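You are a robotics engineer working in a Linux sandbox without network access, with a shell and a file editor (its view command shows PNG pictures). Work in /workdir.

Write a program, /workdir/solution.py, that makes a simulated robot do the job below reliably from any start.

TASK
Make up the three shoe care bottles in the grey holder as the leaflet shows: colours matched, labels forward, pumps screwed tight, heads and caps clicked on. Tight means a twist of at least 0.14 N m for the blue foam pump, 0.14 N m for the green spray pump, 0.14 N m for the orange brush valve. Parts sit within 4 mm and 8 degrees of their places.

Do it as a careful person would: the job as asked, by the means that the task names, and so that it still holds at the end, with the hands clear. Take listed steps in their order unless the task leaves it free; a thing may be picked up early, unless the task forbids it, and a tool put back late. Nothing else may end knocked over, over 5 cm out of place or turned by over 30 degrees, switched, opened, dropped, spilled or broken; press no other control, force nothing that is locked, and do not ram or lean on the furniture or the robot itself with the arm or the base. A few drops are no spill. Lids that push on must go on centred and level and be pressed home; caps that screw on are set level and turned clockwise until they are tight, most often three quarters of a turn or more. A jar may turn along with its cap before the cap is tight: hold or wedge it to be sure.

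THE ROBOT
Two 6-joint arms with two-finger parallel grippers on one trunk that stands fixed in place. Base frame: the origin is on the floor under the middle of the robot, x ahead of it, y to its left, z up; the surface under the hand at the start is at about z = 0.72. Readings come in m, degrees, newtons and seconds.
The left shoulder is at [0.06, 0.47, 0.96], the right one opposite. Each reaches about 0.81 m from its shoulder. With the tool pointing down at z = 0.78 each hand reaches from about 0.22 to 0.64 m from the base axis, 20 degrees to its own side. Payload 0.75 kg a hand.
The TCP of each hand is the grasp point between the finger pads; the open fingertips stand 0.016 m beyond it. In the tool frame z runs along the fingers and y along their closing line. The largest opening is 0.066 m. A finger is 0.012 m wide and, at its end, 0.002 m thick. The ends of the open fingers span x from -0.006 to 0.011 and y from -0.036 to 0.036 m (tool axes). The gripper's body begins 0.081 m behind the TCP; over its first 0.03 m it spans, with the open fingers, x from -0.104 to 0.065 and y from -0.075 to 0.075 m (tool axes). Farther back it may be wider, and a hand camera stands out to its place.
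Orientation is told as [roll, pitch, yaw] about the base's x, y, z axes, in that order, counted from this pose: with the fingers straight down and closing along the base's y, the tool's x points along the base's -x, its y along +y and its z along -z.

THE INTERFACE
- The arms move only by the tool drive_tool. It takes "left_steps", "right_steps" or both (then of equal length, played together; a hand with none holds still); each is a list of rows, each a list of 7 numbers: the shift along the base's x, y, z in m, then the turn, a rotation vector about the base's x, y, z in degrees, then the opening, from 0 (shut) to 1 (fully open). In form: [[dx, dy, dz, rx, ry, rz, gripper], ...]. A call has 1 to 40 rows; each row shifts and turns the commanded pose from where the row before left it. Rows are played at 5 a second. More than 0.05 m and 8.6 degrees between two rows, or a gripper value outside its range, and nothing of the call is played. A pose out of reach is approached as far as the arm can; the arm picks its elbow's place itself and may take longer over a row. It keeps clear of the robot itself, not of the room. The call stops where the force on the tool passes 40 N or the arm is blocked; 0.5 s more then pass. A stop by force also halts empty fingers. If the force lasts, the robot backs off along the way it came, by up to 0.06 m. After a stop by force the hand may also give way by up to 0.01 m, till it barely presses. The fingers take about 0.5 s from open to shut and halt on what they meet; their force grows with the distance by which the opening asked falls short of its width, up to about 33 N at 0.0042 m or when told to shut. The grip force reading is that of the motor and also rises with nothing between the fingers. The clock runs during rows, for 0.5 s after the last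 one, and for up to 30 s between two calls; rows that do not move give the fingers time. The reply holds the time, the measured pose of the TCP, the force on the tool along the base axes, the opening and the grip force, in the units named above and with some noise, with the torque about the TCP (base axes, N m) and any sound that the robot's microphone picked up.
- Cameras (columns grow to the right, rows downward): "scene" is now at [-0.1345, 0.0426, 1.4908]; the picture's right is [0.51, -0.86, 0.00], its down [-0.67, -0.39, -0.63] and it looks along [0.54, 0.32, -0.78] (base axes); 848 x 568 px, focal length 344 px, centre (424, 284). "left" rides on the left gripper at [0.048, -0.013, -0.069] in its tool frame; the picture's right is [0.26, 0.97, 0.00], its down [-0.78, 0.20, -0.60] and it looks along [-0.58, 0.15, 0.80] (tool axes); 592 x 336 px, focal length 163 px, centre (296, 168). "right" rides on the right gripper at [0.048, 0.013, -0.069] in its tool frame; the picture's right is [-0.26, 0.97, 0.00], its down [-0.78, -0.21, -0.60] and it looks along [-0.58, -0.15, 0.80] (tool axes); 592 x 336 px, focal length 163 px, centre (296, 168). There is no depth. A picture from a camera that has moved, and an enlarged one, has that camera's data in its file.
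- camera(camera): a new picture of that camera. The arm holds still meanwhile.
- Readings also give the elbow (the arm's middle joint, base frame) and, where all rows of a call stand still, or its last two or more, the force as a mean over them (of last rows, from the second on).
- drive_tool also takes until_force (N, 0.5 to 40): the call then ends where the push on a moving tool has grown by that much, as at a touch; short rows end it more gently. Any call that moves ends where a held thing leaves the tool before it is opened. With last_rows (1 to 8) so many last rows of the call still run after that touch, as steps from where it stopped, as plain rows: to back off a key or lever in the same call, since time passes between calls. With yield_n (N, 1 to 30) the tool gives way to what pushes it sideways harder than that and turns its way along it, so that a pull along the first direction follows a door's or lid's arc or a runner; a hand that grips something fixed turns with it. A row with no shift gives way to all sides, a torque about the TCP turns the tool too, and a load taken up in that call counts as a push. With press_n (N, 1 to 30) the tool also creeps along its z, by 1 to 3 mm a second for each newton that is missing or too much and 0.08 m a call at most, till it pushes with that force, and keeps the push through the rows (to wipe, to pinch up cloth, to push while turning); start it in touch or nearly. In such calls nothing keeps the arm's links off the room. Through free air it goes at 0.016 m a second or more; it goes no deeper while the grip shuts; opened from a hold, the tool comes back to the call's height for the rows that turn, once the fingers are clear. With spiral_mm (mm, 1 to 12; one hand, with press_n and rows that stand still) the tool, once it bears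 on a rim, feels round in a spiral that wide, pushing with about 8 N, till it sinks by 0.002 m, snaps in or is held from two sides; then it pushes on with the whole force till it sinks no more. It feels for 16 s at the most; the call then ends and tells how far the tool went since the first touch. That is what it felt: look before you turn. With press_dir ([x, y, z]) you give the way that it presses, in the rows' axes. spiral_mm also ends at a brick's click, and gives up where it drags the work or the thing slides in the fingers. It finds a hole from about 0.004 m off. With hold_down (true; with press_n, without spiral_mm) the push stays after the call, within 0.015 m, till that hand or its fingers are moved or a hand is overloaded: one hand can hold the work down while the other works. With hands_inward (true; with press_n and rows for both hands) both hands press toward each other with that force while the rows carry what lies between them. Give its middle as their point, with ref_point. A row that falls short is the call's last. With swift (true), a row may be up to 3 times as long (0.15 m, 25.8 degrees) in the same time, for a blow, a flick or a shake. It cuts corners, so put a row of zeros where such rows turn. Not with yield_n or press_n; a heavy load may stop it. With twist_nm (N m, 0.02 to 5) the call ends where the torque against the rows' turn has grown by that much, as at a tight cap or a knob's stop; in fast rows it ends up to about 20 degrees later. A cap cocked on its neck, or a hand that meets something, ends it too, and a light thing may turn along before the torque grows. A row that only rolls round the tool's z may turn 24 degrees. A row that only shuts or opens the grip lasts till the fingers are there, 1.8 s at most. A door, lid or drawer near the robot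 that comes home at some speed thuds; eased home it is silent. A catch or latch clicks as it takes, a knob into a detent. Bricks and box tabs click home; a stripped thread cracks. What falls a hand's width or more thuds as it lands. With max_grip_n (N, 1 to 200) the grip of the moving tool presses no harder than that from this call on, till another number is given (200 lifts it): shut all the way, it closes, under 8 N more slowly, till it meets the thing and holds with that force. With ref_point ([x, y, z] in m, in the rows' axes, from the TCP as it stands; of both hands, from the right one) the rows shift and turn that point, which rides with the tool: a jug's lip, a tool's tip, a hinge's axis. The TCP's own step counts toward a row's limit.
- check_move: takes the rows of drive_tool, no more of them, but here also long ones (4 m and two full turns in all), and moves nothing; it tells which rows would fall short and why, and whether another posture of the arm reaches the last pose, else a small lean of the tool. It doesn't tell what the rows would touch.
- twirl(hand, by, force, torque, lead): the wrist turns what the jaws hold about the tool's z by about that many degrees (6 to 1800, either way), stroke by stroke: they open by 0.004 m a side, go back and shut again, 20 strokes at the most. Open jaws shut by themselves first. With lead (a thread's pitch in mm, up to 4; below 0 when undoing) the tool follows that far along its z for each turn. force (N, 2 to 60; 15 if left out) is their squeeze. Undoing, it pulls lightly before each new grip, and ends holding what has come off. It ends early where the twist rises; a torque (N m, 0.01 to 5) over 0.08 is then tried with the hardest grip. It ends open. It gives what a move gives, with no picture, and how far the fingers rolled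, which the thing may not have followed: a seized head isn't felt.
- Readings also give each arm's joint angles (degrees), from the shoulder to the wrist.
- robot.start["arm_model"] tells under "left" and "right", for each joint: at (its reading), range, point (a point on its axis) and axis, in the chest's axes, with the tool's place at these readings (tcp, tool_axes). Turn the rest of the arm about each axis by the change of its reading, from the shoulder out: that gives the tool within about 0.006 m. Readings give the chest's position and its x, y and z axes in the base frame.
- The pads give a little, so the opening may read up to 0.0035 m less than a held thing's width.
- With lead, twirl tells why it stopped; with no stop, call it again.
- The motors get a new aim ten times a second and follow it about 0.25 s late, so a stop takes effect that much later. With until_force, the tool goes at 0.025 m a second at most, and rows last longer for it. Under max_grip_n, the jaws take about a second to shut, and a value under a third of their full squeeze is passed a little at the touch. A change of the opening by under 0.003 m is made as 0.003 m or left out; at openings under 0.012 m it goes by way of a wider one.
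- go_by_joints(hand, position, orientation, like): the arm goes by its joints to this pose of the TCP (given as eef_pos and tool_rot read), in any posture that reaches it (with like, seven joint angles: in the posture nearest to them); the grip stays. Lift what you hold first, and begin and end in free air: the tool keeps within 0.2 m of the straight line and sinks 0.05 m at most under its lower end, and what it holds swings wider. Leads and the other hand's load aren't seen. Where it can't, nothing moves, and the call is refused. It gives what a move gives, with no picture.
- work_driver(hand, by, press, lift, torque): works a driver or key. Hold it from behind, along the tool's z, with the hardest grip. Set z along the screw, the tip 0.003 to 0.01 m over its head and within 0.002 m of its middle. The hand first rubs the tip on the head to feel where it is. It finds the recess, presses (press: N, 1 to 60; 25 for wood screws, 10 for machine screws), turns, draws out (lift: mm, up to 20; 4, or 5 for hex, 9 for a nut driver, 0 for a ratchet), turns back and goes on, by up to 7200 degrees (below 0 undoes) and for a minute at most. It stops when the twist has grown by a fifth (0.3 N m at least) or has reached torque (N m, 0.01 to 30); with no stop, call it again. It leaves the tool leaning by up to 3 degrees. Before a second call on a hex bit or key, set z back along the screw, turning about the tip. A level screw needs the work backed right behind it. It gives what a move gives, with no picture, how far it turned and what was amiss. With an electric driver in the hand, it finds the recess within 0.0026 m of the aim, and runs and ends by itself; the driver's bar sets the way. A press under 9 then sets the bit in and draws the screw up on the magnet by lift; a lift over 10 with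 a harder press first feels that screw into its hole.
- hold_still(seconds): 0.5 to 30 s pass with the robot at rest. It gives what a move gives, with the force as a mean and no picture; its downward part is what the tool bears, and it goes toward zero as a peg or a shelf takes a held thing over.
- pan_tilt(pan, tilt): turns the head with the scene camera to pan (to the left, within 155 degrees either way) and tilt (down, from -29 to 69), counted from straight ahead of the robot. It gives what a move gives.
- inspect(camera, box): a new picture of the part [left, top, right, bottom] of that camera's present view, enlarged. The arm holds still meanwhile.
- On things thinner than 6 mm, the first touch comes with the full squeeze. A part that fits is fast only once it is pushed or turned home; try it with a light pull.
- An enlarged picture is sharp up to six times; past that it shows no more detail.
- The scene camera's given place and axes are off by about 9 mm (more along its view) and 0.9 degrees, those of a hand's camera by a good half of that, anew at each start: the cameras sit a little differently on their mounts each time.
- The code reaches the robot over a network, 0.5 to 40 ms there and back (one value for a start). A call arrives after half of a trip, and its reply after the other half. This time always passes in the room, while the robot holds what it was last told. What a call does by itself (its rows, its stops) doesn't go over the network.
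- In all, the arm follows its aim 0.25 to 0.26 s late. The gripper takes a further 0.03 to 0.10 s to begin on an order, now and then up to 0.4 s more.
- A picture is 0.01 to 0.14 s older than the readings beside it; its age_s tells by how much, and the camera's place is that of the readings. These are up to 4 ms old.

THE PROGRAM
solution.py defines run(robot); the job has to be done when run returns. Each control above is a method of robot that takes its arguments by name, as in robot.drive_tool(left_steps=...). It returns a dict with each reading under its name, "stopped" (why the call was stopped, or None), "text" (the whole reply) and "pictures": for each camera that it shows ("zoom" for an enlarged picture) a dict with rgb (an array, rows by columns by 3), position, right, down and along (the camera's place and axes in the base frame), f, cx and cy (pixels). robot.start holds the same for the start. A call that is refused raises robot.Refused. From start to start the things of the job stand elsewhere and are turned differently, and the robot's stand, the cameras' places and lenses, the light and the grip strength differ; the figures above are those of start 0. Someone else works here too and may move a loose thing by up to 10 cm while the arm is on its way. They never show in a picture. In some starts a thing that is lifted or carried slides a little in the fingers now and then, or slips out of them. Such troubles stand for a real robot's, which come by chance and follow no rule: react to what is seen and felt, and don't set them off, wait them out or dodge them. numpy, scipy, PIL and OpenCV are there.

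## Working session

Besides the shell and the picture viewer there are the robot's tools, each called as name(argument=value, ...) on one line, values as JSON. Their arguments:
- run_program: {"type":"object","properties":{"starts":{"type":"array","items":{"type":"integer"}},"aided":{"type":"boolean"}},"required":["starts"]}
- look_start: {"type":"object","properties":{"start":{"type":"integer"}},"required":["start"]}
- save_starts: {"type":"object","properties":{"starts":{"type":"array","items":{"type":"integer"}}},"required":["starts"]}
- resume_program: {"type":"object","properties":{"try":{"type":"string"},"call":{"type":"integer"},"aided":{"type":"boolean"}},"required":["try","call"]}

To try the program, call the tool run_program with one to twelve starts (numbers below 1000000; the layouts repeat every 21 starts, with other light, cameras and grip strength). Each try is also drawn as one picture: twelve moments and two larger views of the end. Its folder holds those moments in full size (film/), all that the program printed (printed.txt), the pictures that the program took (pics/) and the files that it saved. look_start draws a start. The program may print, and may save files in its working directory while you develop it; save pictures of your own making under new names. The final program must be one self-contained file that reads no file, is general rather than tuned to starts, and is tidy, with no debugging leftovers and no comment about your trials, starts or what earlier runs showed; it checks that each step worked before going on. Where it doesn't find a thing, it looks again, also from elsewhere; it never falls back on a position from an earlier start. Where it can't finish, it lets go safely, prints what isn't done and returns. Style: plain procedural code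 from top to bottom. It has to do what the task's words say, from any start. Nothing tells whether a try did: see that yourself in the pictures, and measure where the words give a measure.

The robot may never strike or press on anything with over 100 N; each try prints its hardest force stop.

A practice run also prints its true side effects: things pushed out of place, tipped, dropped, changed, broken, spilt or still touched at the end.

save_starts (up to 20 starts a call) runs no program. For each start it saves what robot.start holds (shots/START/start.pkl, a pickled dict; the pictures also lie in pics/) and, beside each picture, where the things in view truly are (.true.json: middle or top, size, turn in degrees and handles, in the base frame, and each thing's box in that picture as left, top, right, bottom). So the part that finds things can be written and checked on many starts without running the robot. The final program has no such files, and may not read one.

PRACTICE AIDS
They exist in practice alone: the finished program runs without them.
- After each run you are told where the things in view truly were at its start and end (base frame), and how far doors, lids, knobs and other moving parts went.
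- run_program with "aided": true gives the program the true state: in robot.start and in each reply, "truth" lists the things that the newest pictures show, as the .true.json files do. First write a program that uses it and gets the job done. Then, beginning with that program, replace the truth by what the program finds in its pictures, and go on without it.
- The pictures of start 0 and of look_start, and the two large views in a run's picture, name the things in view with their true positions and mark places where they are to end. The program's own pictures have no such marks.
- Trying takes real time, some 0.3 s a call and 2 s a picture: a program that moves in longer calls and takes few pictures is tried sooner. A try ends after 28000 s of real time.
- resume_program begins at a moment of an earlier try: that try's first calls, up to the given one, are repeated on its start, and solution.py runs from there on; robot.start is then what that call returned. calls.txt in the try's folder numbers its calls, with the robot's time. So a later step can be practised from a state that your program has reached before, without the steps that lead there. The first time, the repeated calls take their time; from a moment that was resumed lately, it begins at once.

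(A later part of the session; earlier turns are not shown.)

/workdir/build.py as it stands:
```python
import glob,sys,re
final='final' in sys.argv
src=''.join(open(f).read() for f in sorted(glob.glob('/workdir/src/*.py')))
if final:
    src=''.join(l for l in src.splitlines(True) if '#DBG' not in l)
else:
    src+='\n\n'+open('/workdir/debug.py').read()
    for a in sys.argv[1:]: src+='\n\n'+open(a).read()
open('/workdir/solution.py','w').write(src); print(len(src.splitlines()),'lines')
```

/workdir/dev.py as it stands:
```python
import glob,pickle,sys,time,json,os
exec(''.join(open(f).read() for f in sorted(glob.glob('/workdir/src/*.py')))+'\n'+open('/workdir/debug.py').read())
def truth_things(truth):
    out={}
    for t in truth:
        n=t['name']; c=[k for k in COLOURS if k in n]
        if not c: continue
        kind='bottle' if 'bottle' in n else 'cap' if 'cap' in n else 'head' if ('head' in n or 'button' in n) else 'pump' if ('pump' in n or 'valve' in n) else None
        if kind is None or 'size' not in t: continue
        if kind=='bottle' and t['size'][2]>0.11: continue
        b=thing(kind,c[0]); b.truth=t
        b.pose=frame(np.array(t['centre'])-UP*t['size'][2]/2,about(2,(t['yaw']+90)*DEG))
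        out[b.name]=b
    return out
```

```bash
cd /workdir; export OMP_NUM_THREADS=1; (python3 mock.py - 14 big > /tmp/m14.txt 2>&1 &) ; python3 mock.py - 3 slip nudge > /tmp/m3.txt 2>&1; sleep 20; tail -n 8 /tmp/m14.txt /tmp/m3.txt; grep -c CRASH v/m14/log.txt v/m3/log.txt
```

```text
==> /tmp/m14.txt <==
Setback: the blue bottle did not come up with the hand.
Setback: there is less room round the green bottle than it seemed.
Setback: the green bottle did not come up with the hand.
Setback: the blue pump cannot be set there as it is held.
All three bottles are made up.
lay 14 cpu 231 robot 1519 hits {} on ['bB', 'gB', 'oB', 'bP', 'gP', 'oP', 'bH', 'gH', 'oH', 'bC', 'gC', 'oC']

==> /tmp/m3.txt <==
Setback: the green pump is not where it was.
Looking for the green pump.
Setback: the orange pump is not where it was.
Looking for the orange pump.
Setback: the orange pump slipped out of the fingers.
Looking for the orange pump.
All three bottles are made up.
lay 3 cpu 217 robot 1332 hits {} on ['bB', 'gB', 'oB', 'bP', 'gP', 'oP', 'bH', 'gH', 'oH', 'bC', 'gC', 'oC']
v/m14/log.txt:0
v/m3/log.txt:0
```

```bash
cd /workdir; python3 build.py final; python3 chk.py; wc -l solution.py; cp solution.py /workdir/final_v10.py; cp -r src src_v10; grep -n -i -E "truth|DBG|open\(|start [0-9]|run 0" solution.py | head
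```

```text
2482 lines
unused top ['run']
attrs never read set()
long Counter({120: 28})
[]
2482 solution.py
```

run_program(starts=[94,95,96,97,98,99,100,101,102,103,104,105])

```text
start 94: the program ran to its end; ended at 1797 s after 1013 calls; force stops 0; side effects: none; picture: runs/034_start94/film.png
truly, at the start (base frame, m): blue bottle middle [0.447, 0.095, 0.771], turned 176.0 degrees; green bottle middle [0.561, 0.245, 0.771], turned -113.0 degrees; orange bottle middle [0.454, 0.243, 0.771], turned -155.0 degrees; blue foam pump middle [0.548, -0.151, 0.737], turned 175.0 degrees; blue foam head middle [0.574, -0.24, 0.729], turned -103.0 degrees; pale blue cap middle [0.632, -0.253, 0.74], turned -34.0 degrees; green spray pump middle [0.427, -0.236, 0.737], turned 9.0 degrees; green spray button middle [0.391, 0.187, 0.729], turned -115.0 degrees; pale green cap middle [0.404, -0.107, 0.74], turned 154.0 degrees; orange brush valve middle [0.395, 0.018, 0.737], turned -176.0 degrees; orange brush head middle [0.399, 0.137, 0.731], turned -91.0 degrees; pale orange cap middle [0.491, -0.022, 0.74], turned -155.0 degrees; neutral polish lid middle [0.67, -0.15, 0.74], turned -80.0 degrees; neutral polish tin middle [0.67, -0.15, 0.731], turned -80.0 degrees; dryer door middle [0.63, -0.467, 0.844], turned to 0.0 degrees (shut 0.0, open 110.0); yellow tray middle [0.505, 0.405, 0.731], turned -90.0 degrees
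truly, at the end (base frame, m): blue bottle middle [0.567, 0.105, 0.777], turned -90.0 degrees; green bottle middle [0.568, 0.03, 0.777], turned -90.0 degrees; orange bottle middle [0.567, -0.045, 0.777], turned -90.0 degrees; blue foam pump middle [0.567, 0.105, 0.803], turned -159.0 degrees; pale blue cap middle [0.567, 0.105, 0.853], turned 94.0 degrees; green spray pump middle [0.568, 0.03, 0.803], turned -120.0 degrees; pale green cap middle [0.568, 0.03, 0.853], turned 179.0 degrees; orange brush valve middle [0.567, -0.045, 0.803], turned -178.0 degrees; orange brush head middle [0.567, -0.045, 0.854], turned -67.0 degrees; pale orange cap middle [0.567, -0.045, 0.853], turned -111.0 degrees; dryer dial middle [0.626, -0.55, 0.988], turned to 0.0 degrees (shut 0.0, open 180.0); dryer start key middle [0.632, -0.638, 0.996], slid to -0.0 (shut 0.0, open 0.004); yellow tray middle [0.505, 0.405, 0.731], turned -90.0 degrees; dryer door middle [0.63, -0.467, 0.844], turned to 0.0 degrees (shut 0.0, open 110.0)
truly, parts that move: dryer door turns from 0 (shut) to 110 (open) degrees: 0 at the start, 0 to 0 on the way, 0 at the end; dryer dial turns from 0 (shut) to 180 (open) degrees: 0 at the start, 0 to 0 on the way, 0 at the end; dryer start key slides from 0 (shut) to 4 (open) mm: -0 at the start, -0 to -0 on the way, -0 at the end; top drawer slides from 0 (shut) to 575 (open) mm: 0 at the start, 0 to 0 on the way, 0 at the end
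All three bottles are made up.

start 95: the program ran to its end; ended at 1830 s after 1036 calls; force stops 0; side effects: none; picture: runs/034_start95/film.png
truly, at the start (base frame, m): blue bottle middle [0.415, 0.106, 0.771], turned -146.0 degrees; green bottle middle [0.469, 0.193, 0.771], turned 78.0 degrees; orange bottle middle [0.398, 0.235, 0.771], turned 20.0 degrees; blue foam pump middle [0.419, -0.283, 0.737], turned -177.0 degrees; blue foam head middle [0.387, -0.121, 0.729], turned -64.0 degrees; pale blue cap middle [0.343, 0.076, 0.74], turned -18.0 degrees; green spray pump middle [0.618, -0.068, 0.736], turned -44.0 degrees; green spray button middle [0.564, -0.329, 0.729], turned 58.0 degrees; pale green cap middle [0.33, -0.019, 0.74], turned -113.0 degrees; orange brush valve middle [0.393, -0.128, 0.744], turned 53.0 degrees; orange brush head middle [0.346, 0.142, 0.731], turned -145.0 degrees; pale orange cap middle [0.43, -0.046, 0.74], turned -89.0 degrees; dryer door middle [0.58, -0.467, 0.844], turned to 0.0 degrees (shut 0.0, open 110.0); dryer dial middle [0.576, -0.55, 0.988], turned to 0.0 degrees (shut 0.0, open 180.0); neutral polish lid middle [0.618, -0.151, 0.74], turned -79.0 degrees; neutral polish tin middle [0.618, -0.151, 0.731], turned -79.0 degrees
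truly, at the end (base frame, m): blue bottle middle [0.518, 0.104, 0.777], turned -90.0 degrees; green bottle middle [0.517, 0.03, 0.777], turned -90.0 degrees; orange bottle middle [0.518, -0.046, 0.777], turned -90.0 degrees; blue foam pump middle [0.518, 0.104, 0.803], turned 123.0 degrees; pale blue cap middle [0.518, 0.104, 0.853], turned 59.0 degrees; green spray pump middle [0.517, 0.03, 0.803], turned -168.0 degrees; pale green cap middle [0.517, 0.03, 0.853], turned -52.0 degrees; orange brush valve middle [0.518, -0.046, 0.803], turned 131.0 degrees; orange brush head middle [0.518, -0.046, 0.854], turned -83.0 degrees; pale orange cap middle [0.518, -0.046, 0.853], turned -73.0 degrees; dryer dial middle [0.576, -0.55, 0.988], turned to 0.0 degrees (shut 0.0, open 180.0); dryer start key middle [0.582, -0.638, 0.996], slid to -0.0 (shut 0.0, open 0.004); dryer door middle [0.58, -0.467, 0.844], turned to -0.0 degrees (shut 0.0, open 110.0); yellow tray middle [0.455, 0.405, 0.731], turned -90.0 degrees
truly, parts that move: dryer door turns from 0 (shut) to 110 (open) degrees: 0 at the start, 0 to 0 on the way, -0 at the end; dryer dial turns from 0 (shut) to 180 (open) degrees: 0 at the start, 0 to 0 on the way, 0 at the end; dryer start key slides from 0 (shut) to 4 (open) mm: -0 at the start, -0 to -0 on the way, -0 at the end; top drawer slides from 0 (shut) to 575 (open) mm: 0 at the start, 0 to 0 on the way, 0 at the end
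All three bottles are made up.

start 96: the program ran to its end; ended at 1673 s after 967 calls; force stops 0; side effects: none; picture: runs/034_start96/film.png
truly, at the start (base frame, m): blue bottle middle [0.455, -0.052, 0.771], turned 168.0 degrees; green bottle middle [0.538, 0.219, 0.771], turned 117.0 degrees; orange bottle middle [0.451, 0.178, 0.771], turned 19.0 degrees; blue foam pump middle [0.568, 0.113, 0.734], turned -160.0 degrees; blue foam head middle [0.375, -0.005, 0.729], turned 120.0 degrees; pale blue cap middle [0.361, 0.177, 0.74], turned 8.0 degrees; green spray pump middle [0.375, 0.059, 0.737], turned -95.0 degrees; green spray button middle [0.399, -0.103, 0.729], turned -93.0 degrees; pale green cap middle [0.537, -0.278, 0.74], turned -45.0 degrees; orange brush valve middle [0.337, -0.134, 0.737], turned -43.0 degrees; orange brush head middle [0.505, -0.134, 0.731], turned 174.0 degrees; pale orange cap middle [0.449, 0.089, 0.74], turned -56.0 degrees; neutral polish lid middle [0.62, -0.15, 0.74], turned -80.0 degrees; neutral polish tin middle [0.62, -0.15, 0.731], turned -80.0 degrees; dryer door middle [0.58, -0.467, 0.844], turned to 0.0 degrees (shut 0.0, open 110.0); yellow tray middle [0.455, 0.405, 0.731], turned -90.0 degrees
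truly, at the end (base frame, m): blue bottle middle [0.517, 0.106, 0.777], turned -90.0 degrees; green bottle middle [0.517, 0.029, 0.777], turned -90.0 degrees; orange bottle middle [0.518, -0.045, 0.777], turned -91.0 degrees; blue foam pump middle [0.517, 0.106, 0.803], turned 87.0 degrees; pale blue cap middle [0.517, 0.106, 0.853], turned 98.0 degrees; green spray pump middle [0.517, 0.029, 0.803], turned 165.0 degrees; pale green cap middle [0.517, 0.029, 0.853], turned -45.0 degrees; orange brush valve middle [0.518, -0.045, 0.803], turned -173.0 degrees; pale orange cap middle [0.518, -0.045, 0.853], turned -118.0 degrees; dryer dial middle [0.576, -0.55, 0.988], turned to 0.0 degrees (shut 0.0, open 180.0); dryer start key middle [0.582, -0.638, 0.996], slid to -0.0 (shut 0.0, open 0.004); dryer door middle [0.58, -0.467, 0.844], turned to 0.0 degrees (shut 0.0, open 110.0); yellow tray middle [0.455, 0.405, 0.731], turned -90.0 degrees
truly, parts that move: dryer door turns from 0 (shut) to 110 (open) degrees: 0 at the start, 0 to 0 on the way, 0 at the end; dryer start key slides from 0 (shut) to 4 (open) mm: -0 at the start, -0 to -0 on the way, -0 at the end; dryer dial turns from 0 (shut) to 180 (open) degrees: 0 at the start, 0 to 0 on the way, 0 at the end; top drawer slides from 0 (shut) to 575 (open) mm: 0 at the start, 0 to 0 on the way, 0 at the end
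All three bottles are made up.

start 97: the program ran to its end; ended at 1470 s after 832 calls; force stops 0; side effects: none; picture: runs/034_start97/film.png
truly, at the start (base frame, m): blue bottle middle [0.306, -0.041, 0.771], turned -123.0 degrees; green bottle middle [0.491, 0.184, 0.771], turned 169.0 degrees; orange bottle middle [0.381, 0.101, 0.771], turned -120.0 degrees; blue foam pump middle [0.329, 0.075, 0.736], turned 4.0 degrees; blue foam head middle [0.387, -0.166, 0.729], turned -90.0 degrees; pale blue cap middle [0.372, 0.027, 0.74], turned 91.0 degrees; green spray pump middle [0.337, -0.316, 0.737], turned 141.0 degrees; green spray button middle [0.473, -0.304, 0.729], turned 34.0 degrees; pale green cap middle [0.297, 0.043, 0.74], turned 55.0 degrees; orange brush valve middle [0.332, -0.114, 0.737], turned 174.0 degrees; orange brush head middle [0.393, 0.195, 0.731], turned -70.0 degrees; pale orange cap middle [0.295, 0.117, 0.74], turned -176.0 degrees; dryer door middle [0.53, -0.517, 0.844], turned to 0.0 degrees (shut 0.0, open 110.0); dryer dial middle [0.526, -0.6, 0.988], turned to 0.0 degrees (shut 0.0, open 180.0); neutral polish lid middle [0.57, -0.2, 0.74], turned -80.0 degrees; neutral polish tin middle [0.57, -0.2, 0.731], turned -80.0 degrees
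truly, at the end (base frame, m): blue bottle middle [0.468, 0.054, 0.777], turned -91.0 degrees; green bottle middle [0.468, -0.02, 0.777], turned -90.0 degrees; orange bottle middle [0.467, -0.094, 0.777], turned -90.0 degrees; blue foam pump middle [0.468, 0.054, 0.803], turned -34.0 degrees; pale blue cap middle [0.468, 0.054, 0.853], turned 75.0 degrees; green spray pump middle [0.468, -0.02, 0.803], turned -164.0 degrees; pale green cap middle [0.468, -0.02, 0.853], turned -5.0 degrees; orange brush valve middle [0.467, -0.094, 0.803], turned 164.0 degrees; orange brush head middle [0.467, -0.095, 0.854], turned -144.0 degrees; pale orange cap middle [0.467, -0.094, 0.853], turned 94.0 degrees; dryer dial middle [0.526, -0.6, 0.988], turned to 0.0 degrees (shut 0.0, open 180.0); dryer door middle [0.53, -0.517, 0.844], turned to 0.0 degrees (shut 0.0, open 110.0); dryer start key middle [0.532, -0.688, 0.996], slid to -0.0 (shut 0.0, open 0.004); yellow tray middle [0.405, 0.355, 0.731], turned -90.0 degrees; sponge middle [0.58, 0.42, 0.736]
truly, parts that move: dryer door turns from 0 (shut) to 110 (open) degrees: 0 at the start, 0 to 0 on the way, 0 at the end; dryer dial turns from 0 (shut) to 180 (open) degrees: 0 at the start, 0 to 0 on the way, 0 at the end; dryer start key slides from 0 (shut) to 4 (open) mm: -0 at the start, -0 to -0 on the way, -0 at the end; top drawer slides from 0 (shut) to 575 (open) mm: 0 at the start, 0 to 0 on the way, 0 at the end
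All three bottles are made up.

start 98: the program ran to its end; ended at 1774 s after 1013 calls; force stops 0; side effects: none; picture: runs/034_start98/film.png
truly, at the start (base frame, m): blue bottle middle [0.408, 0.221, 0.771], turned 164.0 degrees; green bottle middle [0.57, 0.233, 0.771], turned 52.0 degrees; orange bottle middle [0.483, 0.156, 0.771], turned -50.0 degrees; blue foam pump middle [0.529, -0.154, 0.737], turned -5.0 degrees; blue foam head middle [0.482, -0.277, 0.729], turned -180.0 degrees; pale blue cap middle [0.413, 0.146, 0.74], turned 4.0 degrees; green spray pump middle [0.468, 0.0, 0.741], turned -155.0 degrees; green spray button middle [0.381, 0.016, 0.729], turned 81.0 degrees; pale green cap middle [0.55, -0.326, 0.74], turned -47.0 degrees; orange brush valve middle [0.418, -0.101, 0.736], turned -93.0 degrees; orange brush head middle [0.45, 0.034, 0.731], turned 54.0 degrees; pale orange cap middle [0.368, -0.141, 0.74], turned 66.0 degrees; yellow tray middle [0.505, 0.405, 0.731], turned -90.0 degrees; neutral polish lid middle [0.67, -0.15, 0.74], turned -80.0 degrees; neutral polish tin middle [0.67, -0.15, 0.731], turned -80.0 degrees
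truly, at the end (base frame, m): blue bottle middle [0.567, 0.105, 0.777], turned -90.0 degrees; green bottle middle [0.568, 0.029, 0.777], turned -90.0 degrees; orange bottle middle [0.569, -0.044, 0.777], turned -90.0 degrees; blue foam pump middle [0.567, 0.105, 0.803], turned 137.0 degrees; pale blue cap middle [0.567, 0.105, 0.853], turned 79.0 degrees; green spray pump middle [0.568, 0.029, 0.803], turned -93.0 degrees; pale green cap middle [0.568, 0.029, 0.853], turned -44.0 degrees; orange brush valve middle [0.569, -0.044, 0.803], turned -71.0 degrees; orange brush head middle [0.569, -0.044, 0.854], turned 53.0 degrees; pale orange cap middle [0.569, -0.044, 0.853], turned 124.0 degrees; dryer dial middle [0.626, -0.55, 0.988], turned to 0.0 degrees (shut 0.0, open 180.0); dryer start key middle [0.632, -0.638, 0.996], slid to -0.0 (shut 0.0, open 0.004); yellow tray middle [0.505, 0.405, 0.731], turned -90.0 degrees; dryer door middle [0.63, -0.467, 0.844], turned to 0.0 degrees (shut 0.0, open 110.0)
truly, parts that move: dryer dial turns from 0 (shut) to 180 (open) degrees: 0 at the start, 0 to 0 on the way, 0 at the end; dryer start key slides from 0 (shut) to 4 (open) mm: -0 at the start, -0 to -0 on the way, -0 at the end; dryer door turns from 0 (shut) to 110 (open) degrees: 0 at the start, 0 to 0 on the way, 0 at the end; top drawer slides from 0 (shut) to 575 (open) mm: 0 at the start, 0 to 0 on the way, 0 at the end
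Setback: the blue head is not where it was.
Looking for the blue head.
All three bottles are made up.

start 99: the program ran to its end; ended at 1594 s after 891 calls; force stops 0; side effects: none; picture: runs/034_start99/film.png
truly, at the start (base frame, m): blue bottle middle [0.383, 0.268, 0.771], turned -173.0 degrees; green bottle middle [0.337, 0.185, 0.771], turned -148.0 degrees; orange bottle middle [0.461, 0.309, 0.771], turned -30.0 degrees; blue foam pump middle [0.488, 0.008, 0.765], turned 85.0 degrees; blue foam head middle [0.479, -0.083, 0.729], turned -167.0 degrees; pale blue cap middle [0.365, 0.025, 0.74], turned -179.0 degrees; green spray pump middle [0.385, 0.119, 0.737], turned 34.0 degrees; green spray button middle [0.289, 0.1, 0.729], turned 149.0 degrees; pale green cap middle [0.373, -0.064, 0.74], turned -62.0 degrees; orange brush valve middle [0.4, -0.214, 0.737], turned -51.0 degrees; orange brush head middle [0.317, 0.312, 0.731], turned 45.0 degrees; pale orange cap middle [0.533, 0.3, 0.74], turned -29.0 degrees; neutral polish lid middle [0.57, -0.1, 0.74], turned -80.0 degrees; yellow tray middle [0.405, 0.455, 0.731], turned -90.0 degrees; neutral polish tin middle [0.57, -0.1, 0.731], turned -80.0 degrees; dryer door middle [0.53, -0.417, 0.844], turned to 0.0 degrees (shut 0.0, open 110.0)
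truly, at the end (base frame, m): blue bottle middle [0.468, 0.155, 0.777], turned -91.0 degrees; green bottle middle [0.467, 0.08, 0.777], turned -90.0 degrees; orange bottle middle [0.468, 0.004, 0.777], turned -90.0 degrees; blue foam pump middle [0.468, 0.155, 0.803], turned -7.0 degrees; pale blue cap middle [0.468, 0.155, 0.853], turned -165.0 degrees; green spray pump middle [0.467, 0.08, 0.803], turned -179.0 degrees; pale green cap middle [0.467, 0.08, 0.853], turned -13.0 degrees; orange brush valve middle [0.468, 0.004, 0.803], turned -147.0 degrees; pale orange cap middle [0.468, 0.004, 0.853], turned -122.0 degrees; dryer dial middle [0.526, -0.5, 0.988], turned to 0.0 degrees (shut 0.0, open 180.0); dryer start key middle [0.532, -0.588, 0.996], slid to -0.0 (shut 0.0, open 0.004); dryer door middle [0.53, -0.417, 0.844], turned to 0.0 degrees (shut 0.0, open 110.0); yellow tray middle [0.405, 0.455, 0.731], turned -90.0 degrees; sponge middle [0.58, 0.52, 0.736]; care set leaflet middle [0.725, -0.433, 1.163], turned -111.0 degrees
truly, parts that move: dryer door turns from 0 (shut) to 110 (open) degrees: 0 at the start, 0 to 0 on the way, 0 at the end; dryer dial turns from 0 (shut) to 180 (open) degrees: 0 at the start, 0 to 0 on the way, 0 at the end; dryer start key slides from 0 (shut) to 4 (open) mm: -0 at the start, -0 to -0 on the way, -0 at the end; top drawer slides from 0 (shut) to 575 (open) mm: 0 at the start, 0 to 0 on the way, 0 at the end; second drawer slides from 0 (shut) to 575 (open) mm: 0 at the start, 0 to 0 on the way, 0 at the end
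Setback: the blue head is not where it was.
Looking for the blue head.
All three bottles are made up.

start 100: the program ran to its end; ended at 1562 s after 909 calls; force stops 0; side effects: none; picture: runs/034_start100/film.png
truly, at the start (base frame, m): blue bottle middle [0.338, 0.305, 0.771], turned 91.0 degrees; green bottle middle [0.333, 0.171, 0.771], turned -90.0 degrees; orange bottle middle [0.499, 0.302, 0.771], turned -165.0 degrees; blue foam pump middle [0.542, 0.042, 0.742], turned -102.0 degrees; blue foam head middle [0.284, -0.24, 0.729], turned -38.0 degrees; pale blue cap middle [0.281, 0.055, 0.74], turned 143.0 degrees; green spray pump middle [0.36, 0.1, 0.737], turned -105.0 degrees; green spray button middle [0.345, 0.235, 0.729], turned -8.0 degrees; pale green cap middle [0.388, -0.266, 0.74], turned 26.0 degrees; orange brush valve middle [0.52, -0.189, 0.737], turned 0.0 degrees; orange brush head middle [0.384, -0.066, 0.731], turned -60.0 degrees; pale orange cap middle [0.37, 0.007, 0.74], turned -66.0 degrees; yellow tray middle [0.405, 0.455, 0.731], turned -90.0 degrees; spare plastic tub middle [0.66, 0.34, 0.751], turned -87.0 degrees; sponge middle [0.58, 0.52, 0.736]; neutral polish lid middle [0.57, -0.1, 0.74], turned -80.0 degrees
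truly, at the end (base frame, m): blue bottle middle [0.469, 0.155, 0.777], turned -90.0 degrees; green bottle middle [0.467, 0.08, 0.777], turned -90.0 degrees; orange bottle middle [0.468, 0.005, 0.777], turned -90.0 degrees; blue foam pump middle [0.469, 0.155, 0.803], turned 70.0 degrees; pale blue cap middle [0.469, 0.155, 0.853], turned -114.0 degrees; green spray pump middle [0.467, 0.08, 0.803], turned -164.0 degrees; pale green cap middle [0.467, 0.08, 0.853], turned -14.0 degrees; orange brush valve middle [0.468, 0.005, 0.803], turned -38.0 degrees; orange brush head middle [0.468, 0.005, 0.854], turned 17.0 degrees; pale orange cap middle [0.468, 0.005, 0.853], turned -80.0 degrees; dryer dial middle [0.526, -0.5, 0.988], turned to 0.0 degrees (shut 0.0, open 180.0); dryer start key middle [0.532, -0.588, 0.996], slid to -0.0 (shut 0.0, open 0.004); dryer door middle [0.53, -0.417, 0.844], turned to 0.0 degrees (shut 0.0, open 110.0); yellow tray middle [0.405, 0.455, 0.731], turned -90.0 degrees; sponge middle [0.58, 0.52, 0.736]
truly, parts that move: dryer dial turns from 0 (shut) to 180 (open) degrees: 0 at the start, 0 to 0 on the way, 0 at the end; dryer start key slides from 0 (shut) to 4 (open) mm: -0 at the start, -0 to -0 on the way, -0 at the end; dryer door turns from 0 (shut) to 110 (open) degrees: 0 at the start, 0 to 0 on the way, 0 at the end; top drawer slides from 0 (shut) to 575 (open) mm: 0 at the start, 0 to 0 on the way, 0 at the end; second drawer slides from 0 (shut) to 575 (open) mm: 0 at the start, 0 to 0 on the way, 0 at the end
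Setback: the blue head is not where it was.
Looking for the blue head.
All three bottles are made up.

start 101: the program ran to its end; ended at 1615 s after 898 calls; force stops 0; side effects: none; picture: runs/034_start101/film.png
truly, at the start (base frame, m): blue bottle middle [0.302, 0.27, 0.771], turned 90.0 degrees; green bottle middle [0.513, 0.483, 0.771], turned 29.0 degrees; orange bottle middle [0.37, 0.465, 0.771], turned -15.0 degrees; blue foam pump middle [0.33, 0.282, 0.736], turned -168.0 degrees; blue foam head middle [0.365, 0.35, 0.729], turned -32.0 degrees; pale blue cap middle [0.287, 0.34, 0.74], turned -96.0 degrees; green spray pump middle [0.451, 0.012, 0.737], turned 13.0 degrees; green spray button middle [0.381, 0.52, 0.729], turned -151.0 degrees; pale green cap middle [0.322, 0.207, 0.74], turned 162.0 degrees; orange brush valve middle [0.569, 0.253, 0.741], turned 161.0 degrees; orange brush head middle [0.47, -0.049, 0.731], turned -147.0 degrees; pale orange cap middle [0.382, -0.06, 0.74], turned 141.0 degrees; neutral polish lid middle [0.57, 0.1, 0.74], turned -80.0 degrees; yellow tray middle [0.405, 0.655, 0.731], turned -90.0 degrees; neutral polish tin middle [0.57, 0.1, 0.731], turned -80.0 degrees; dryer door middle [0.53, -0.217, 0.844], turned to 0.0 degrees (shut 0.0, open 110.0)
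truly, at the end (base frame, m): blue bottle middle [0.468, 0.356, 0.777], turned -90.0 degrees; green bottle middle [0.468, 0.28, 0.777], turned -91.0 degrees; orange bottle middle [0.468, 0.205, 0.777], turned -91.0 degrees; blue foam pump middle [0.468, 0.356, 0.803], turned 61.0 degrees; pale blue cap middle [0.468, 0.356, 0.853], turned -39.0 degrees; green spray pump middle [0.468, 0.28, 0.803], turned -132.0 degrees; pale green cap middle [0.468, 0.28, 0.853], turned -55.0 degrees; orange brush valve middle [0.468, 0.205, 0.803], turned -176.0 degrees; pale orange cap middle [0.468, 0.205, 0.853], turned 110.0 degrees; dryer start key middle [0.532, -0.388, 0.996], slid to -0.0 (shut 0.0, open 0.004); dryer dial middle [0.526, -0.3, 0.988], turned to 0.0 degrees (shut 0.0, open 180.0); yellow tray middle [0.405, 0.655, 0.731], turned -90.0 degrees; dryer door middle [0.53, -0.217, 0.844], turned to 0.0 degrees (shut 0.0, open 110.0)
truly, parts that move: dryer door turns from 0 (shut) to 110 (open) degrees: 0 at the start, 0 to 0 on the way, 0 at the end; dryer start key slides from 0 (shut) to 4 (open) mm: -0 at the start, -0 to -0 on the way, -0 at the end; dryer dial turns from 0 (shut) to 180 (open) degrees: 0 at the start, 0 to 0 on the way, 0 at the end; top drawer slides from 0 (shut) to 575 (open) mm: 0 at the start, 0 to 0 on the way, 0 at the end
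Looking for the blue pump.
All three bottles are made up.

start 102: the program ran to its end; ended at 1598 s after 910 calls; force stops 0; side effects: none; picture: runs/034_start102/film.png
truly, at the start (base frame, m): blue bottle middle [0.334, 0.178, 0.771], turned 8.0 degrees; green bottle middle [0.439, 0.276, 0.771], turned -157.0 degrees; orange bottle middle [0.333, 0.245, 0.771], turned -73.0 degrees; blue foam pump middle [0.391, -0.231, 0.737], turned -62.0 degrees; blue foam head middle [0.286, 0.063, 0.729], turned -22.0 degrees; pale blue cap middle [0.366, 0.008, 0.74], turned 157.0 degrees; green spray pump middle [0.531, -0.004, 0.741], turned -8.0 degrees; green spray button middle [0.38, -0.057, 0.729], turned -88.0 degrees; pale green cap middle [0.465, -0.216, 0.74], turned -21.0 degrees; orange brush valve middle [0.399, 0.112, 0.736], turned -14.0 degrees; orange brush head middle [0.391, 0.138, 0.731], turned 69.0 degrees; pale orange cap middle [0.356, 0.079, 0.74], turned 52.0 degrees; yellow tray middle [0.405, 0.455, 0.731], turned -90.0 degrees; grey cloth middle [0.657, 0.109, 0.722], its own corners [[0.522, 0.232, 0.722], [0.531, -0.017, 0.724], [0.783, -0.011, 0.722], [0.774, 0.239, 0.722]], 100% lying open; spare plastic tub middle [0.66, 0.34, 0.751], turned -87.0 degrees; neutral polish lid middle [0.57, -0.1, 0.74], turned -80.0 degrees
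truly, at the end (base frame, m): blue bottle middle [0.469, 0.154, 0.777], turned -90.0 degrees; green bottle middle [0.468, 0.081, 0.777], turned -90.0 degrees; orange bottle middle [0.468, 0.005, 0.777], turned -90.0 degrees; blue foam pump middle [0.469, 0.154, 0.803], turned -147.0 degrees; pale blue cap middle [0.469, 0.154, 0.853], turned 158.0 degrees; green spray pump middle [0.468, 0.081, 0.803], turned -151.0 degrees; pale green cap middle [0.468, 0.081, 0.853], turned -40.0 degrees; orange brush valve middle [0.468, 0.005, 0.803], turned 38.0 degrees; pale orange cap middle [0.468, 0.005, 0.853], turned 8.0 degrees; dryer dial middle [0.526, -0.5, 0.988], turned to 0.0 degrees (shut 0.0, open 180.0); dryer start key middle [0.532, -0.588, 0.996], slid to -0.0 (shut 0.0, open 0.004); dryer door middle [0.53, -0.417, 0.844], turned to 0.0 degrees (shut 0.0, open 110.0); yellow tray middle [0.405, 0.455, 0.731], turned -90.0 degrees; sponge middle [0.58, 0.52, 0.736]
truly, parts that move: dryer start key slides from 0 (shut) to 4 (open) mm: -0 at the start, -0 to -0 on the way, -0 at the end; dryer door turns from 0 (shut) to 110 (open) degrees: 0 at the start, 0 to 0 on the way, 0 at the end; dryer dial turns from 0 (shut) to 180 (open) degrees: 0 at the start, 0 to 0 on the way, 0 at the end; top drawer slides from 0 (shut) to 575 (open) mm: 0 at the start, 0 to 0 on the way, 0 at the end
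All three bottles are made up.

start 103: the program ran to its end; ended at 1711 s after 941 calls; force stops 0; side effects: none; picture: runs/034_start103/film.png
truly, at the start (base frame, m): blue bottle middle [0.336, 0.157, 0.771], turned -179.0 degrees; green bottle middle [0.343, 0.079, 0.771], turned -82.0 degrees; orange bottle middle [0.319, -0.081, 0.771], turned -23.0 degrees; blue foam pump middle [0.376, -0.363, 0.737], turned 125.0 degrees; blue foam head middle [0.38, -0.056, 0.729], turned 166.0 degrees; pale blue cap middle [0.502, -0.321, 0.74], turned -134.0 degrees; green spray pump middle [0.4, -0.125, 0.737], turned 104.0 degrees; green spray button middle [0.524, 0.152, 0.729], turned 91.0 degrees; pale green cap middle [0.437, -0.331, 0.74], turned 78.0 degrees; orange brush valve middle [0.476, -0.185, 0.737], turned 88.0 degrees; orange brush head middle [0.47, 0.202, 0.731], turned -49.0 degrees; pale orange cap middle [0.365, -0.002, 0.74], turned 174.0 degrees; dryer dial middle [0.526, -0.6, 0.988], turned to 0.0 degrees (shut 0.0, open 180.0); dryer door middle [0.53, -0.517, 0.844], turned to 0.0 degrees (shut 0.0, open 110.0); care set leaflet middle [0.724, -0.524, 1.163], turned -111.0 degrees; dryer start key middle [0.532, -0.688, 0.996], slid to -0.0 (shut 0.0, open 0.004)
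truly, at the end (base frame, m): blue bottle middle [0.468, 0.055, 0.777], turned -90.0 degrees; green bottle middle [0.467, -0.021, 0.777], turned -90.0 degrees; orange bottle middle [0.467, -0.096, 0.777], turned -90.0 degrees; blue foam pump middle [0.468, 0.055, 0.803], turned 9.0 degrees; pale blue cap middle [0.468, 0.055, 0.853], turned -151.0 degrees; green spray pump middle [0.467, -0.021, 0.803], turned -176.0 degrees; pale green cap middle [0.467, -0.021, 0.853], turned -173.0 degrees; orange brush valve middle [0.467, -0.096, 0.803], turned 133.0 degrees; orange brush head middle [0.467, -0.096, 0.854], turned -21.0 degrees; pale orange cap middle [0.467, -0.096, 0.853], turned 159.0 degrees; dryer dial middle [0.526, -0.6, 0.988], turned to 0.0 degrees (shut 0.0, open 180.0); dryer door middle [0.53, -0.517, 0.844], turned to -0.0 degrees (shut 0.0, open 110.0); dryer start key middle [0.532, -0.688, 0.996], slid to -0.0 (shut 0.0, open 0.004); yellow tray middle [0.405, 0.355, 0.731], turned -90.0 degrees; sponge middle [0.58, 0.42, 0.736]; care set leaflet middle [0.724, -0.524, 1.163], turned -111.0 degrees
truly, parts that move: dryer dial turns from 0 (shut) to 180 (open) degrees: 0 at the start, 0 to 0 on the way, 0 at the end; dryer door turns from 0 (shut) to 110 (open) degrees: 0 at the start, 0 to 0 on the way, -0 at the end; dryer start key slides from 0 (shut) to 4 (open) mm: -0 at the start, -0 to -0 on the way, -0 at the end; top drawer slides from 0 (shut) to 575 (open) mm: 0 at the start, 0 to 0 on the way, 0 at the end; second drawer slides from 0 (shut) to 575 (open) mm: 0 at the start, 0 to 0 on the way, 0 at the end
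Setback: the blue pump slipped out of the fingers.
Looking for the blue pump.
Looking for the orange pump.
Setback: the orange head is not where it was.
Looking for the orange head.
All three bottles are made up.

start 104: the program ran to its end; ended at 1657 s after 945 calls; force stops 0; side effects: none; picture: runs/034_start104/film.png
truly, at the start (base frame, m): blue bottle middle [0.41, 0.204, 0.771], turned -75.0 degrees; green bottle middle [0.304, 0.112, 0.771], turned -136.0 degrees; orange bottle middle [0.376, 0.085, 0.771], turned -167.0 degrees; blue foam pump middle [0.381, -0.318, 0.737], turned 26.0 degrees; blue foam head middle [0.501, -0.299, 0.729], turned 14.0 degrees; pale blue cap middle [0.514, 0.2, 0.74], turned -122.0 degrees; green spray pump middle [0.466, -0.112, 0.764], turned 0.0 degrees; green spray button middle [0.39, -0.129, 0.729], turned 10.0 degrees; pale green cap middle [0.359, -0.078, 0.74], turned -78.0 degrees; orange brush valve middle [0.282, -0.326, 0.737], turned -131.0 degrees; orange brush head middle [0.371, 0.026, 0.731], turned -130.0 degrees; pale orange cap middle [0.32, -0.17, 0.74], turned -39.0 degrees; dryer door middle [0.53, -0.517, 0.844], turned to 0.0 degrees (shut 0.0, open 110.0); dryer dial middle [0.526, -0.6, 0.988], turned to 0.0 degrees (shut 0.0, open 180.0); neutral polish lid middle [0.57, -0.2, 0.74], turned -80.0 degrees; neutral polish tin middle [0.57, -0.2, 0.731], turned -80.0 degrees
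truly, at the end (base frame, m): blue bottle middle [0.468, 0.055, 0.777], turned -90.0 degrees; green bottle middle [0.468, -0.02, 0.777], turned -90.0 degrees; orange bottle middle [0.468, -0.095, 0.777], turned -91.0 degrees; blue foam pump middle [0.468, 0.055, 0.803], turned -150.0 degrees; pale blue cap middle [0.468, 0.055, 0.853], turned 169.0 degrees; green spray pump middle [0.468, -0.02, 0.803], turned 176.0 degrees; pale green cap middle [0.468, -0.02, 0.853], turned -30.0 degrees; orange brush valve middle [0.468, -0.095, 0.803], turned -128.0 degrees; orange brush head middle [0.468, -0.095, 0.854], turned -130.0 degrees; pale orange cap middle [0.468, -0.095, 0.853], turned 81.0 degrees; dryer dial middle [0.526, -0.6, 0.988], turned to 0.0 degrees (shut 0.0, open 180.0); dryer door middle [0.53, -0.517, 0.844], turned to 0.0 degrees (shut 0.0, open 110.0); dryer start key middle [0.532, -0.688, 0.996], slid to -0.0 (shut 0.0, open 0.004); yellow tray middle [0.405, 0.355, 0.731], turned -90.0 degrees; sponge middle [0.58, 0.42, 0.736]
truly, parts that move: dryer door turns from 0 (shut) to 110 (open) degrees: 0 at the start, 0 to 0 on the way, 0 at the end; dryer dial turns from 0 (shut) to 180 (open) degrees: 0 at the start, 0 to 0 on the way, 0 at the end; dryer start key slides from 0 (shut) to 4 (open) mm: -0 at the start, -0 to -0 on the way, -0 at the end; top drawer slides from 0 (shut) to 575 (open) mm: 0 at the start, 0 to 0 on the way, 0 at the end
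Setback: the orange pump cannot be set there as it is held.
Setback: the fingers missed the blue head.
All three bottles are made up.

start 105: the program ran to its end; ended at 1623 s after 919 calls; force stops 0; side effects: none; picture: runs/034_start105/film.png
truly, at the start (base frame, m): blue bottle middle [0.395, 0.286, 0.771], turned -48.0 degrees; green bottle middle [0.41, 0.47, 0.771], turned 89.0 degrees; orange bottle middle [0.316, 0.395, 0.771], turned 174.0 degrees; blue foam pump middle [0.45, 0.334, 0.776], turned 164.0 degrees; blue foam head middle [0.511, 0.002, 0.729], turned 158.0 degrees; pale blue cap middle [0.412, -0.103, 0.74], turned -171.0 degrees; green spray pump middle [0.412, -0.007, 0.737], turned -43.0 degrees; green spray button middle [0.304, 0.278, 0.729], turned 141.0 degrees; pale green cap middle [0.338, 0.188, 0.74], turned 95.0 degrees; orange brush valve middle [0.398, 0.182, 0.737], turned 57.0 degrees; orange brush head middle [0.349, 0.102, 0.731], turned -7.0 degrees; pale orange cap middle [0.437, 0.123, 0.74], turned -10.0 degrees; neutral polish lid middle [0.57, 0.1, 0.74], turned -80.0 degrees; neutral polish tin middle [0.57, 0.1, 0.731], turned -80.0 degrees; dryer door middle [0.53, -0.217, 0.844], turned to 0.0 degrees (shut 0.0, open 110.0); yellow tray middle [0.405, 0.655, 0.731], turned -90.0 degrees
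truly, at the end (base frame, m): blue bottle middle [0.468, 0.354, 0.777], turned -90.0 degrees; green bottle middle [0.468, 0.279, 0.777], turned -90.0 degrees; orange bottle middle [0.467, 0.205, 0.777], turned -90.0 degrees; blue foam pump middle [0.468, 0.354, 0.803], turned -110.0 degrees; pale blue cap middle [0.468, 0.354, 0.853], turned -65.0 degrees; green spray pump middle [0.468, 0.279, 0.803], turned -131.0 degrees; pale green cap middle [0.468, 0.279, 0.853], turned -127.0 degrees; orange brush valve middle [0.467, 0.205, 0.803], turned -149.0 degrees; pale orange cap middle [0.467, 0.205, 0.853], turned 80.0 degrees; dryer start key middle [0.532, -0.388, 0.996], slid to -0.0 (shut 0.0, open 0.004); dryer dial middle [0.526, -0.3, 0.988], turned to 0.0 degrees (shut 0.0, open 180.0); yellow tray middle [0.405, 0.655, 0.731], turned -90.0 degrees; dryer door middle [0.53, -0.217, 0.844], turned to 0.0 degrees (shut 0.0, open 110.0)
truly, parts that move: dryer door turns from 0 (shut) to 110 (open) degrees: 0 at the start, 0 to 0 on the way, 0 at the end; dryer start key slides from 0 (shut) to 4 (open) mm: -0 at the start, -0 to -0 on the way, -0 at the end; dryer dial turns from 0 (shut) to 180 (open) degrees: 0 at the start, 0 to 0 on the way, 0 at the end; top drawer slides from 0 (shut) to 575 (open) mm: 0 at the start, 0 to 0 on the way, 0 at the end
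Setback: the orange head does not sit right.
All three bottles are made up.
```

```bash
cd /workdir; ls runs/034_start105; head -c 1500 runs/034_start105/calls.txt; echo; tail -n 5 runs/034_start105/calls.txt | cut -c1-300; grep -n -i -E "click|snap|thud|crack" runs/034_start105/calls.txt | cut -c1-260 | head -20; cat t62.py | head -40
```

```text
calls.txt
film
film.png
pics
printed.txt
solution.py
1 5.1 s drive_tool
2 11.4 s drive_tool
3 12.6 s pan_tilt
4 12.6 s camera
5 16.7 s inspect
6 16.8 s inspect
7 16.9 s inspect
8 17.1 s inspect
9 17.2 s inspect
10 17.4 s inspect
11 39.8 s camera
12 45.2 s drive_tool
13 45.2 s camera
14 49.2 s drive_tool
15 49.3 s camera
16 49.8 s camera
17 55.6 s drive_tool
18 58.5 s drive_tool
19 58.6 s camera
20 62.6 s drive_tool
21 62.6 s camera
22 66.4 s drive_tool
23 66.5 s inspect
24 66.6 s inspect
25 66.7 s inspect
26 66.8 s inspect
27 66.9 s inspect
28 67.0 s inspect
29 74.5 s drive_tool
30 74.5 s camera
31 74.6 s inspect
32 83.3 s drive_tool
33 92.9 s drive_tool
34 94.5 s drive_tool
35 94.5 s camera
36 94.9 s camera
37 95.1 s inspect
38 97.7 s drive_tool
39 97.7 s camera
40 97.8 s inspect
41 101.2 s drive_tool
42 102.6 s drive_tool
43 104.1 s drive_tool
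44 106.5 s drive_tool
45 106.5 s camera
46 106.6 s inspect
47 106.7 s inspect
48 115.9 s drive_tool
49 118.4 s drive_tool
50 127.2 s drive_tool
51 135.7 s drive_tool
52 135.7 s camera
53 136.3 s inspect
54 136.3 s inspect
55 136.4 s inspect
56 138.8 s drive_tool
57 138.9 s inspect
58 139.0 s inspect
59 139.1 s inspect
60 141.4 s drive_tool
61 142.8 s drive_tool
62 144.3 s drive_tool
63 147.1 s drive_tool
64 147.1 s camera
65 147.2 s inspect
66 147.3 s inspect
67 155.8 s drive_tool
68 161.6 s drive_tool
69 161.7 s inspect
70 161.8 s inspect
71 161.9 s inspect
72 162.0 s inspect
73 162.1 s inspect
74 162.2 s inspect
75 168.7 s drive_tool
76 168.7 s camera
77 168.8 s inspect
78 170.9 s dri
915 1622.0 s inspect
916 1622.2 s inspect
917 1622.3 s inspect
918 1622.4 s inspect
919 1622.5 s inspect
import re,glob,sys
for f in sorted(glob.glob(f'runs/{sys.argv[1]}_start*/log.txt')):
    L=open(f).read().splitlines(); out=[]; cur=None; presses=[]
    for l in L:
        if l.startswith('PLAN'): cur=l.split()[1][0]+l.split()[2][0].upper()
        if l.startswith('press '): presses.append(l.split()[1:])
        if l.startswith('wring'): w=l[6:]
        if l.startswith('stroke'): st=l.split()
        if l.startswith('screwed'): out.append(f'P{w}{float(st[2]):.0f}/{l.split()[2]}')
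        if l.startswith('SEATED') and ('head' in l or 'cap' in l):
            t=l.split(); sn=next((p for p in presses if p[3]=='True'),None)
            out.append(f"{t[1][0]}{t[2][0].upper()}:{sn[0] if sn else 'NOSNAP'}/{t[6]}"); presses=[]
    heard=[re.search(r'heard: (.*)',l).group(1) for l in L if 'heard:' in l]
    import collections
    print(f[9:-8],*out,dict(collections.Counter(', '.join(heard).split(', '))), sum('CRASH' in l for l in L))
```

View /workdir/runs/034_start105/film.png

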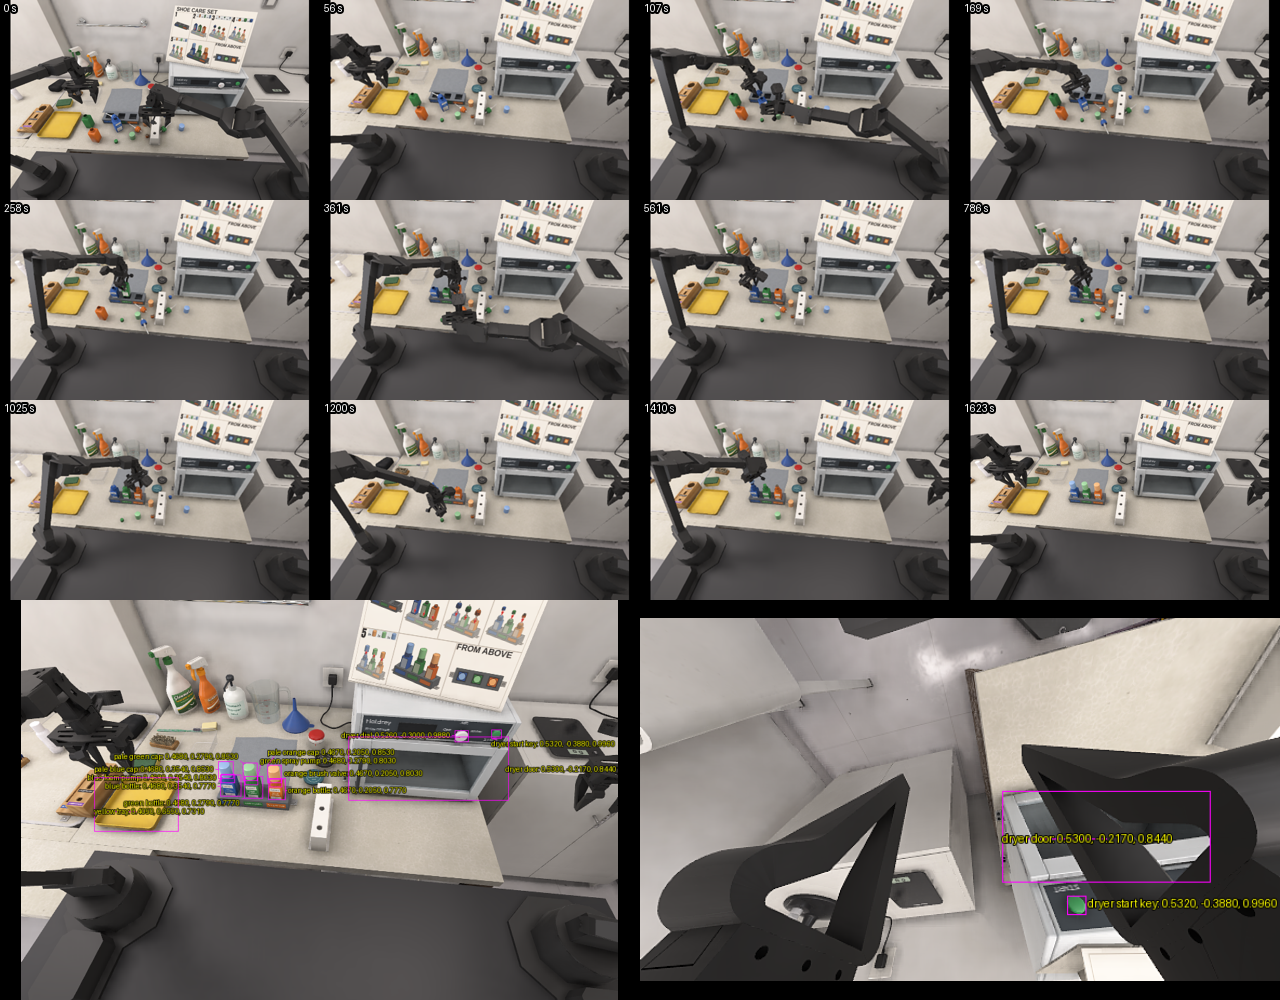

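```bash
cd /workdir; ls runs/034_start105/pics | tail -n 16; ls runs/034_start105/pics | wc -l; ls runs/034_start105/film; grep -n -E "does not sit right|All three bottles|fingers missed|snap" solution.py | head -30
```

```text
966_zoom.json
966_zoom.png
967_zoom.json
967_zoom.png
970_zoom.json
970_zoom.png
971_zoom.json
971_zoom.png
972_zoom.json
972_zoom.png
973_zoom.json
973_zoom.png
974_zoom.json
974_zoom.png
975_zoom.json
975_zoom.png
892
00_0s.png
01_56s.png
02_107s.png
03_169s.png
04_258s.png
05_361s.png
06_561s.png
07_786s.png
08_1025s.png
09_1200s.png
10_1410s.png
11_1623s.png
624:    cell.snapped |= "snap" in str(reply.get("heard"))
1941:                  surveyed=False, snapped=False, upset=False, random=np.random.default_rng(0))
2086:            raise Trouble(f"the fingers missed the {part.name}")
2241:    """Pushes a head or a cap down, harder and harder till it is heard to snap on, and then once more."""
2250:        if cell.snapped:
2335:        raise Trouble(f"the {part.name} does not sit right")
2339:    """Puts the load on its seat, and presses it on if it snaps."""
2343:    cell.snapped = False
2359:    cell.snapped = False
2482:    print("Not done: " + ", ".join(undone) + "." if undone else "All three bottles are made up.")
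```

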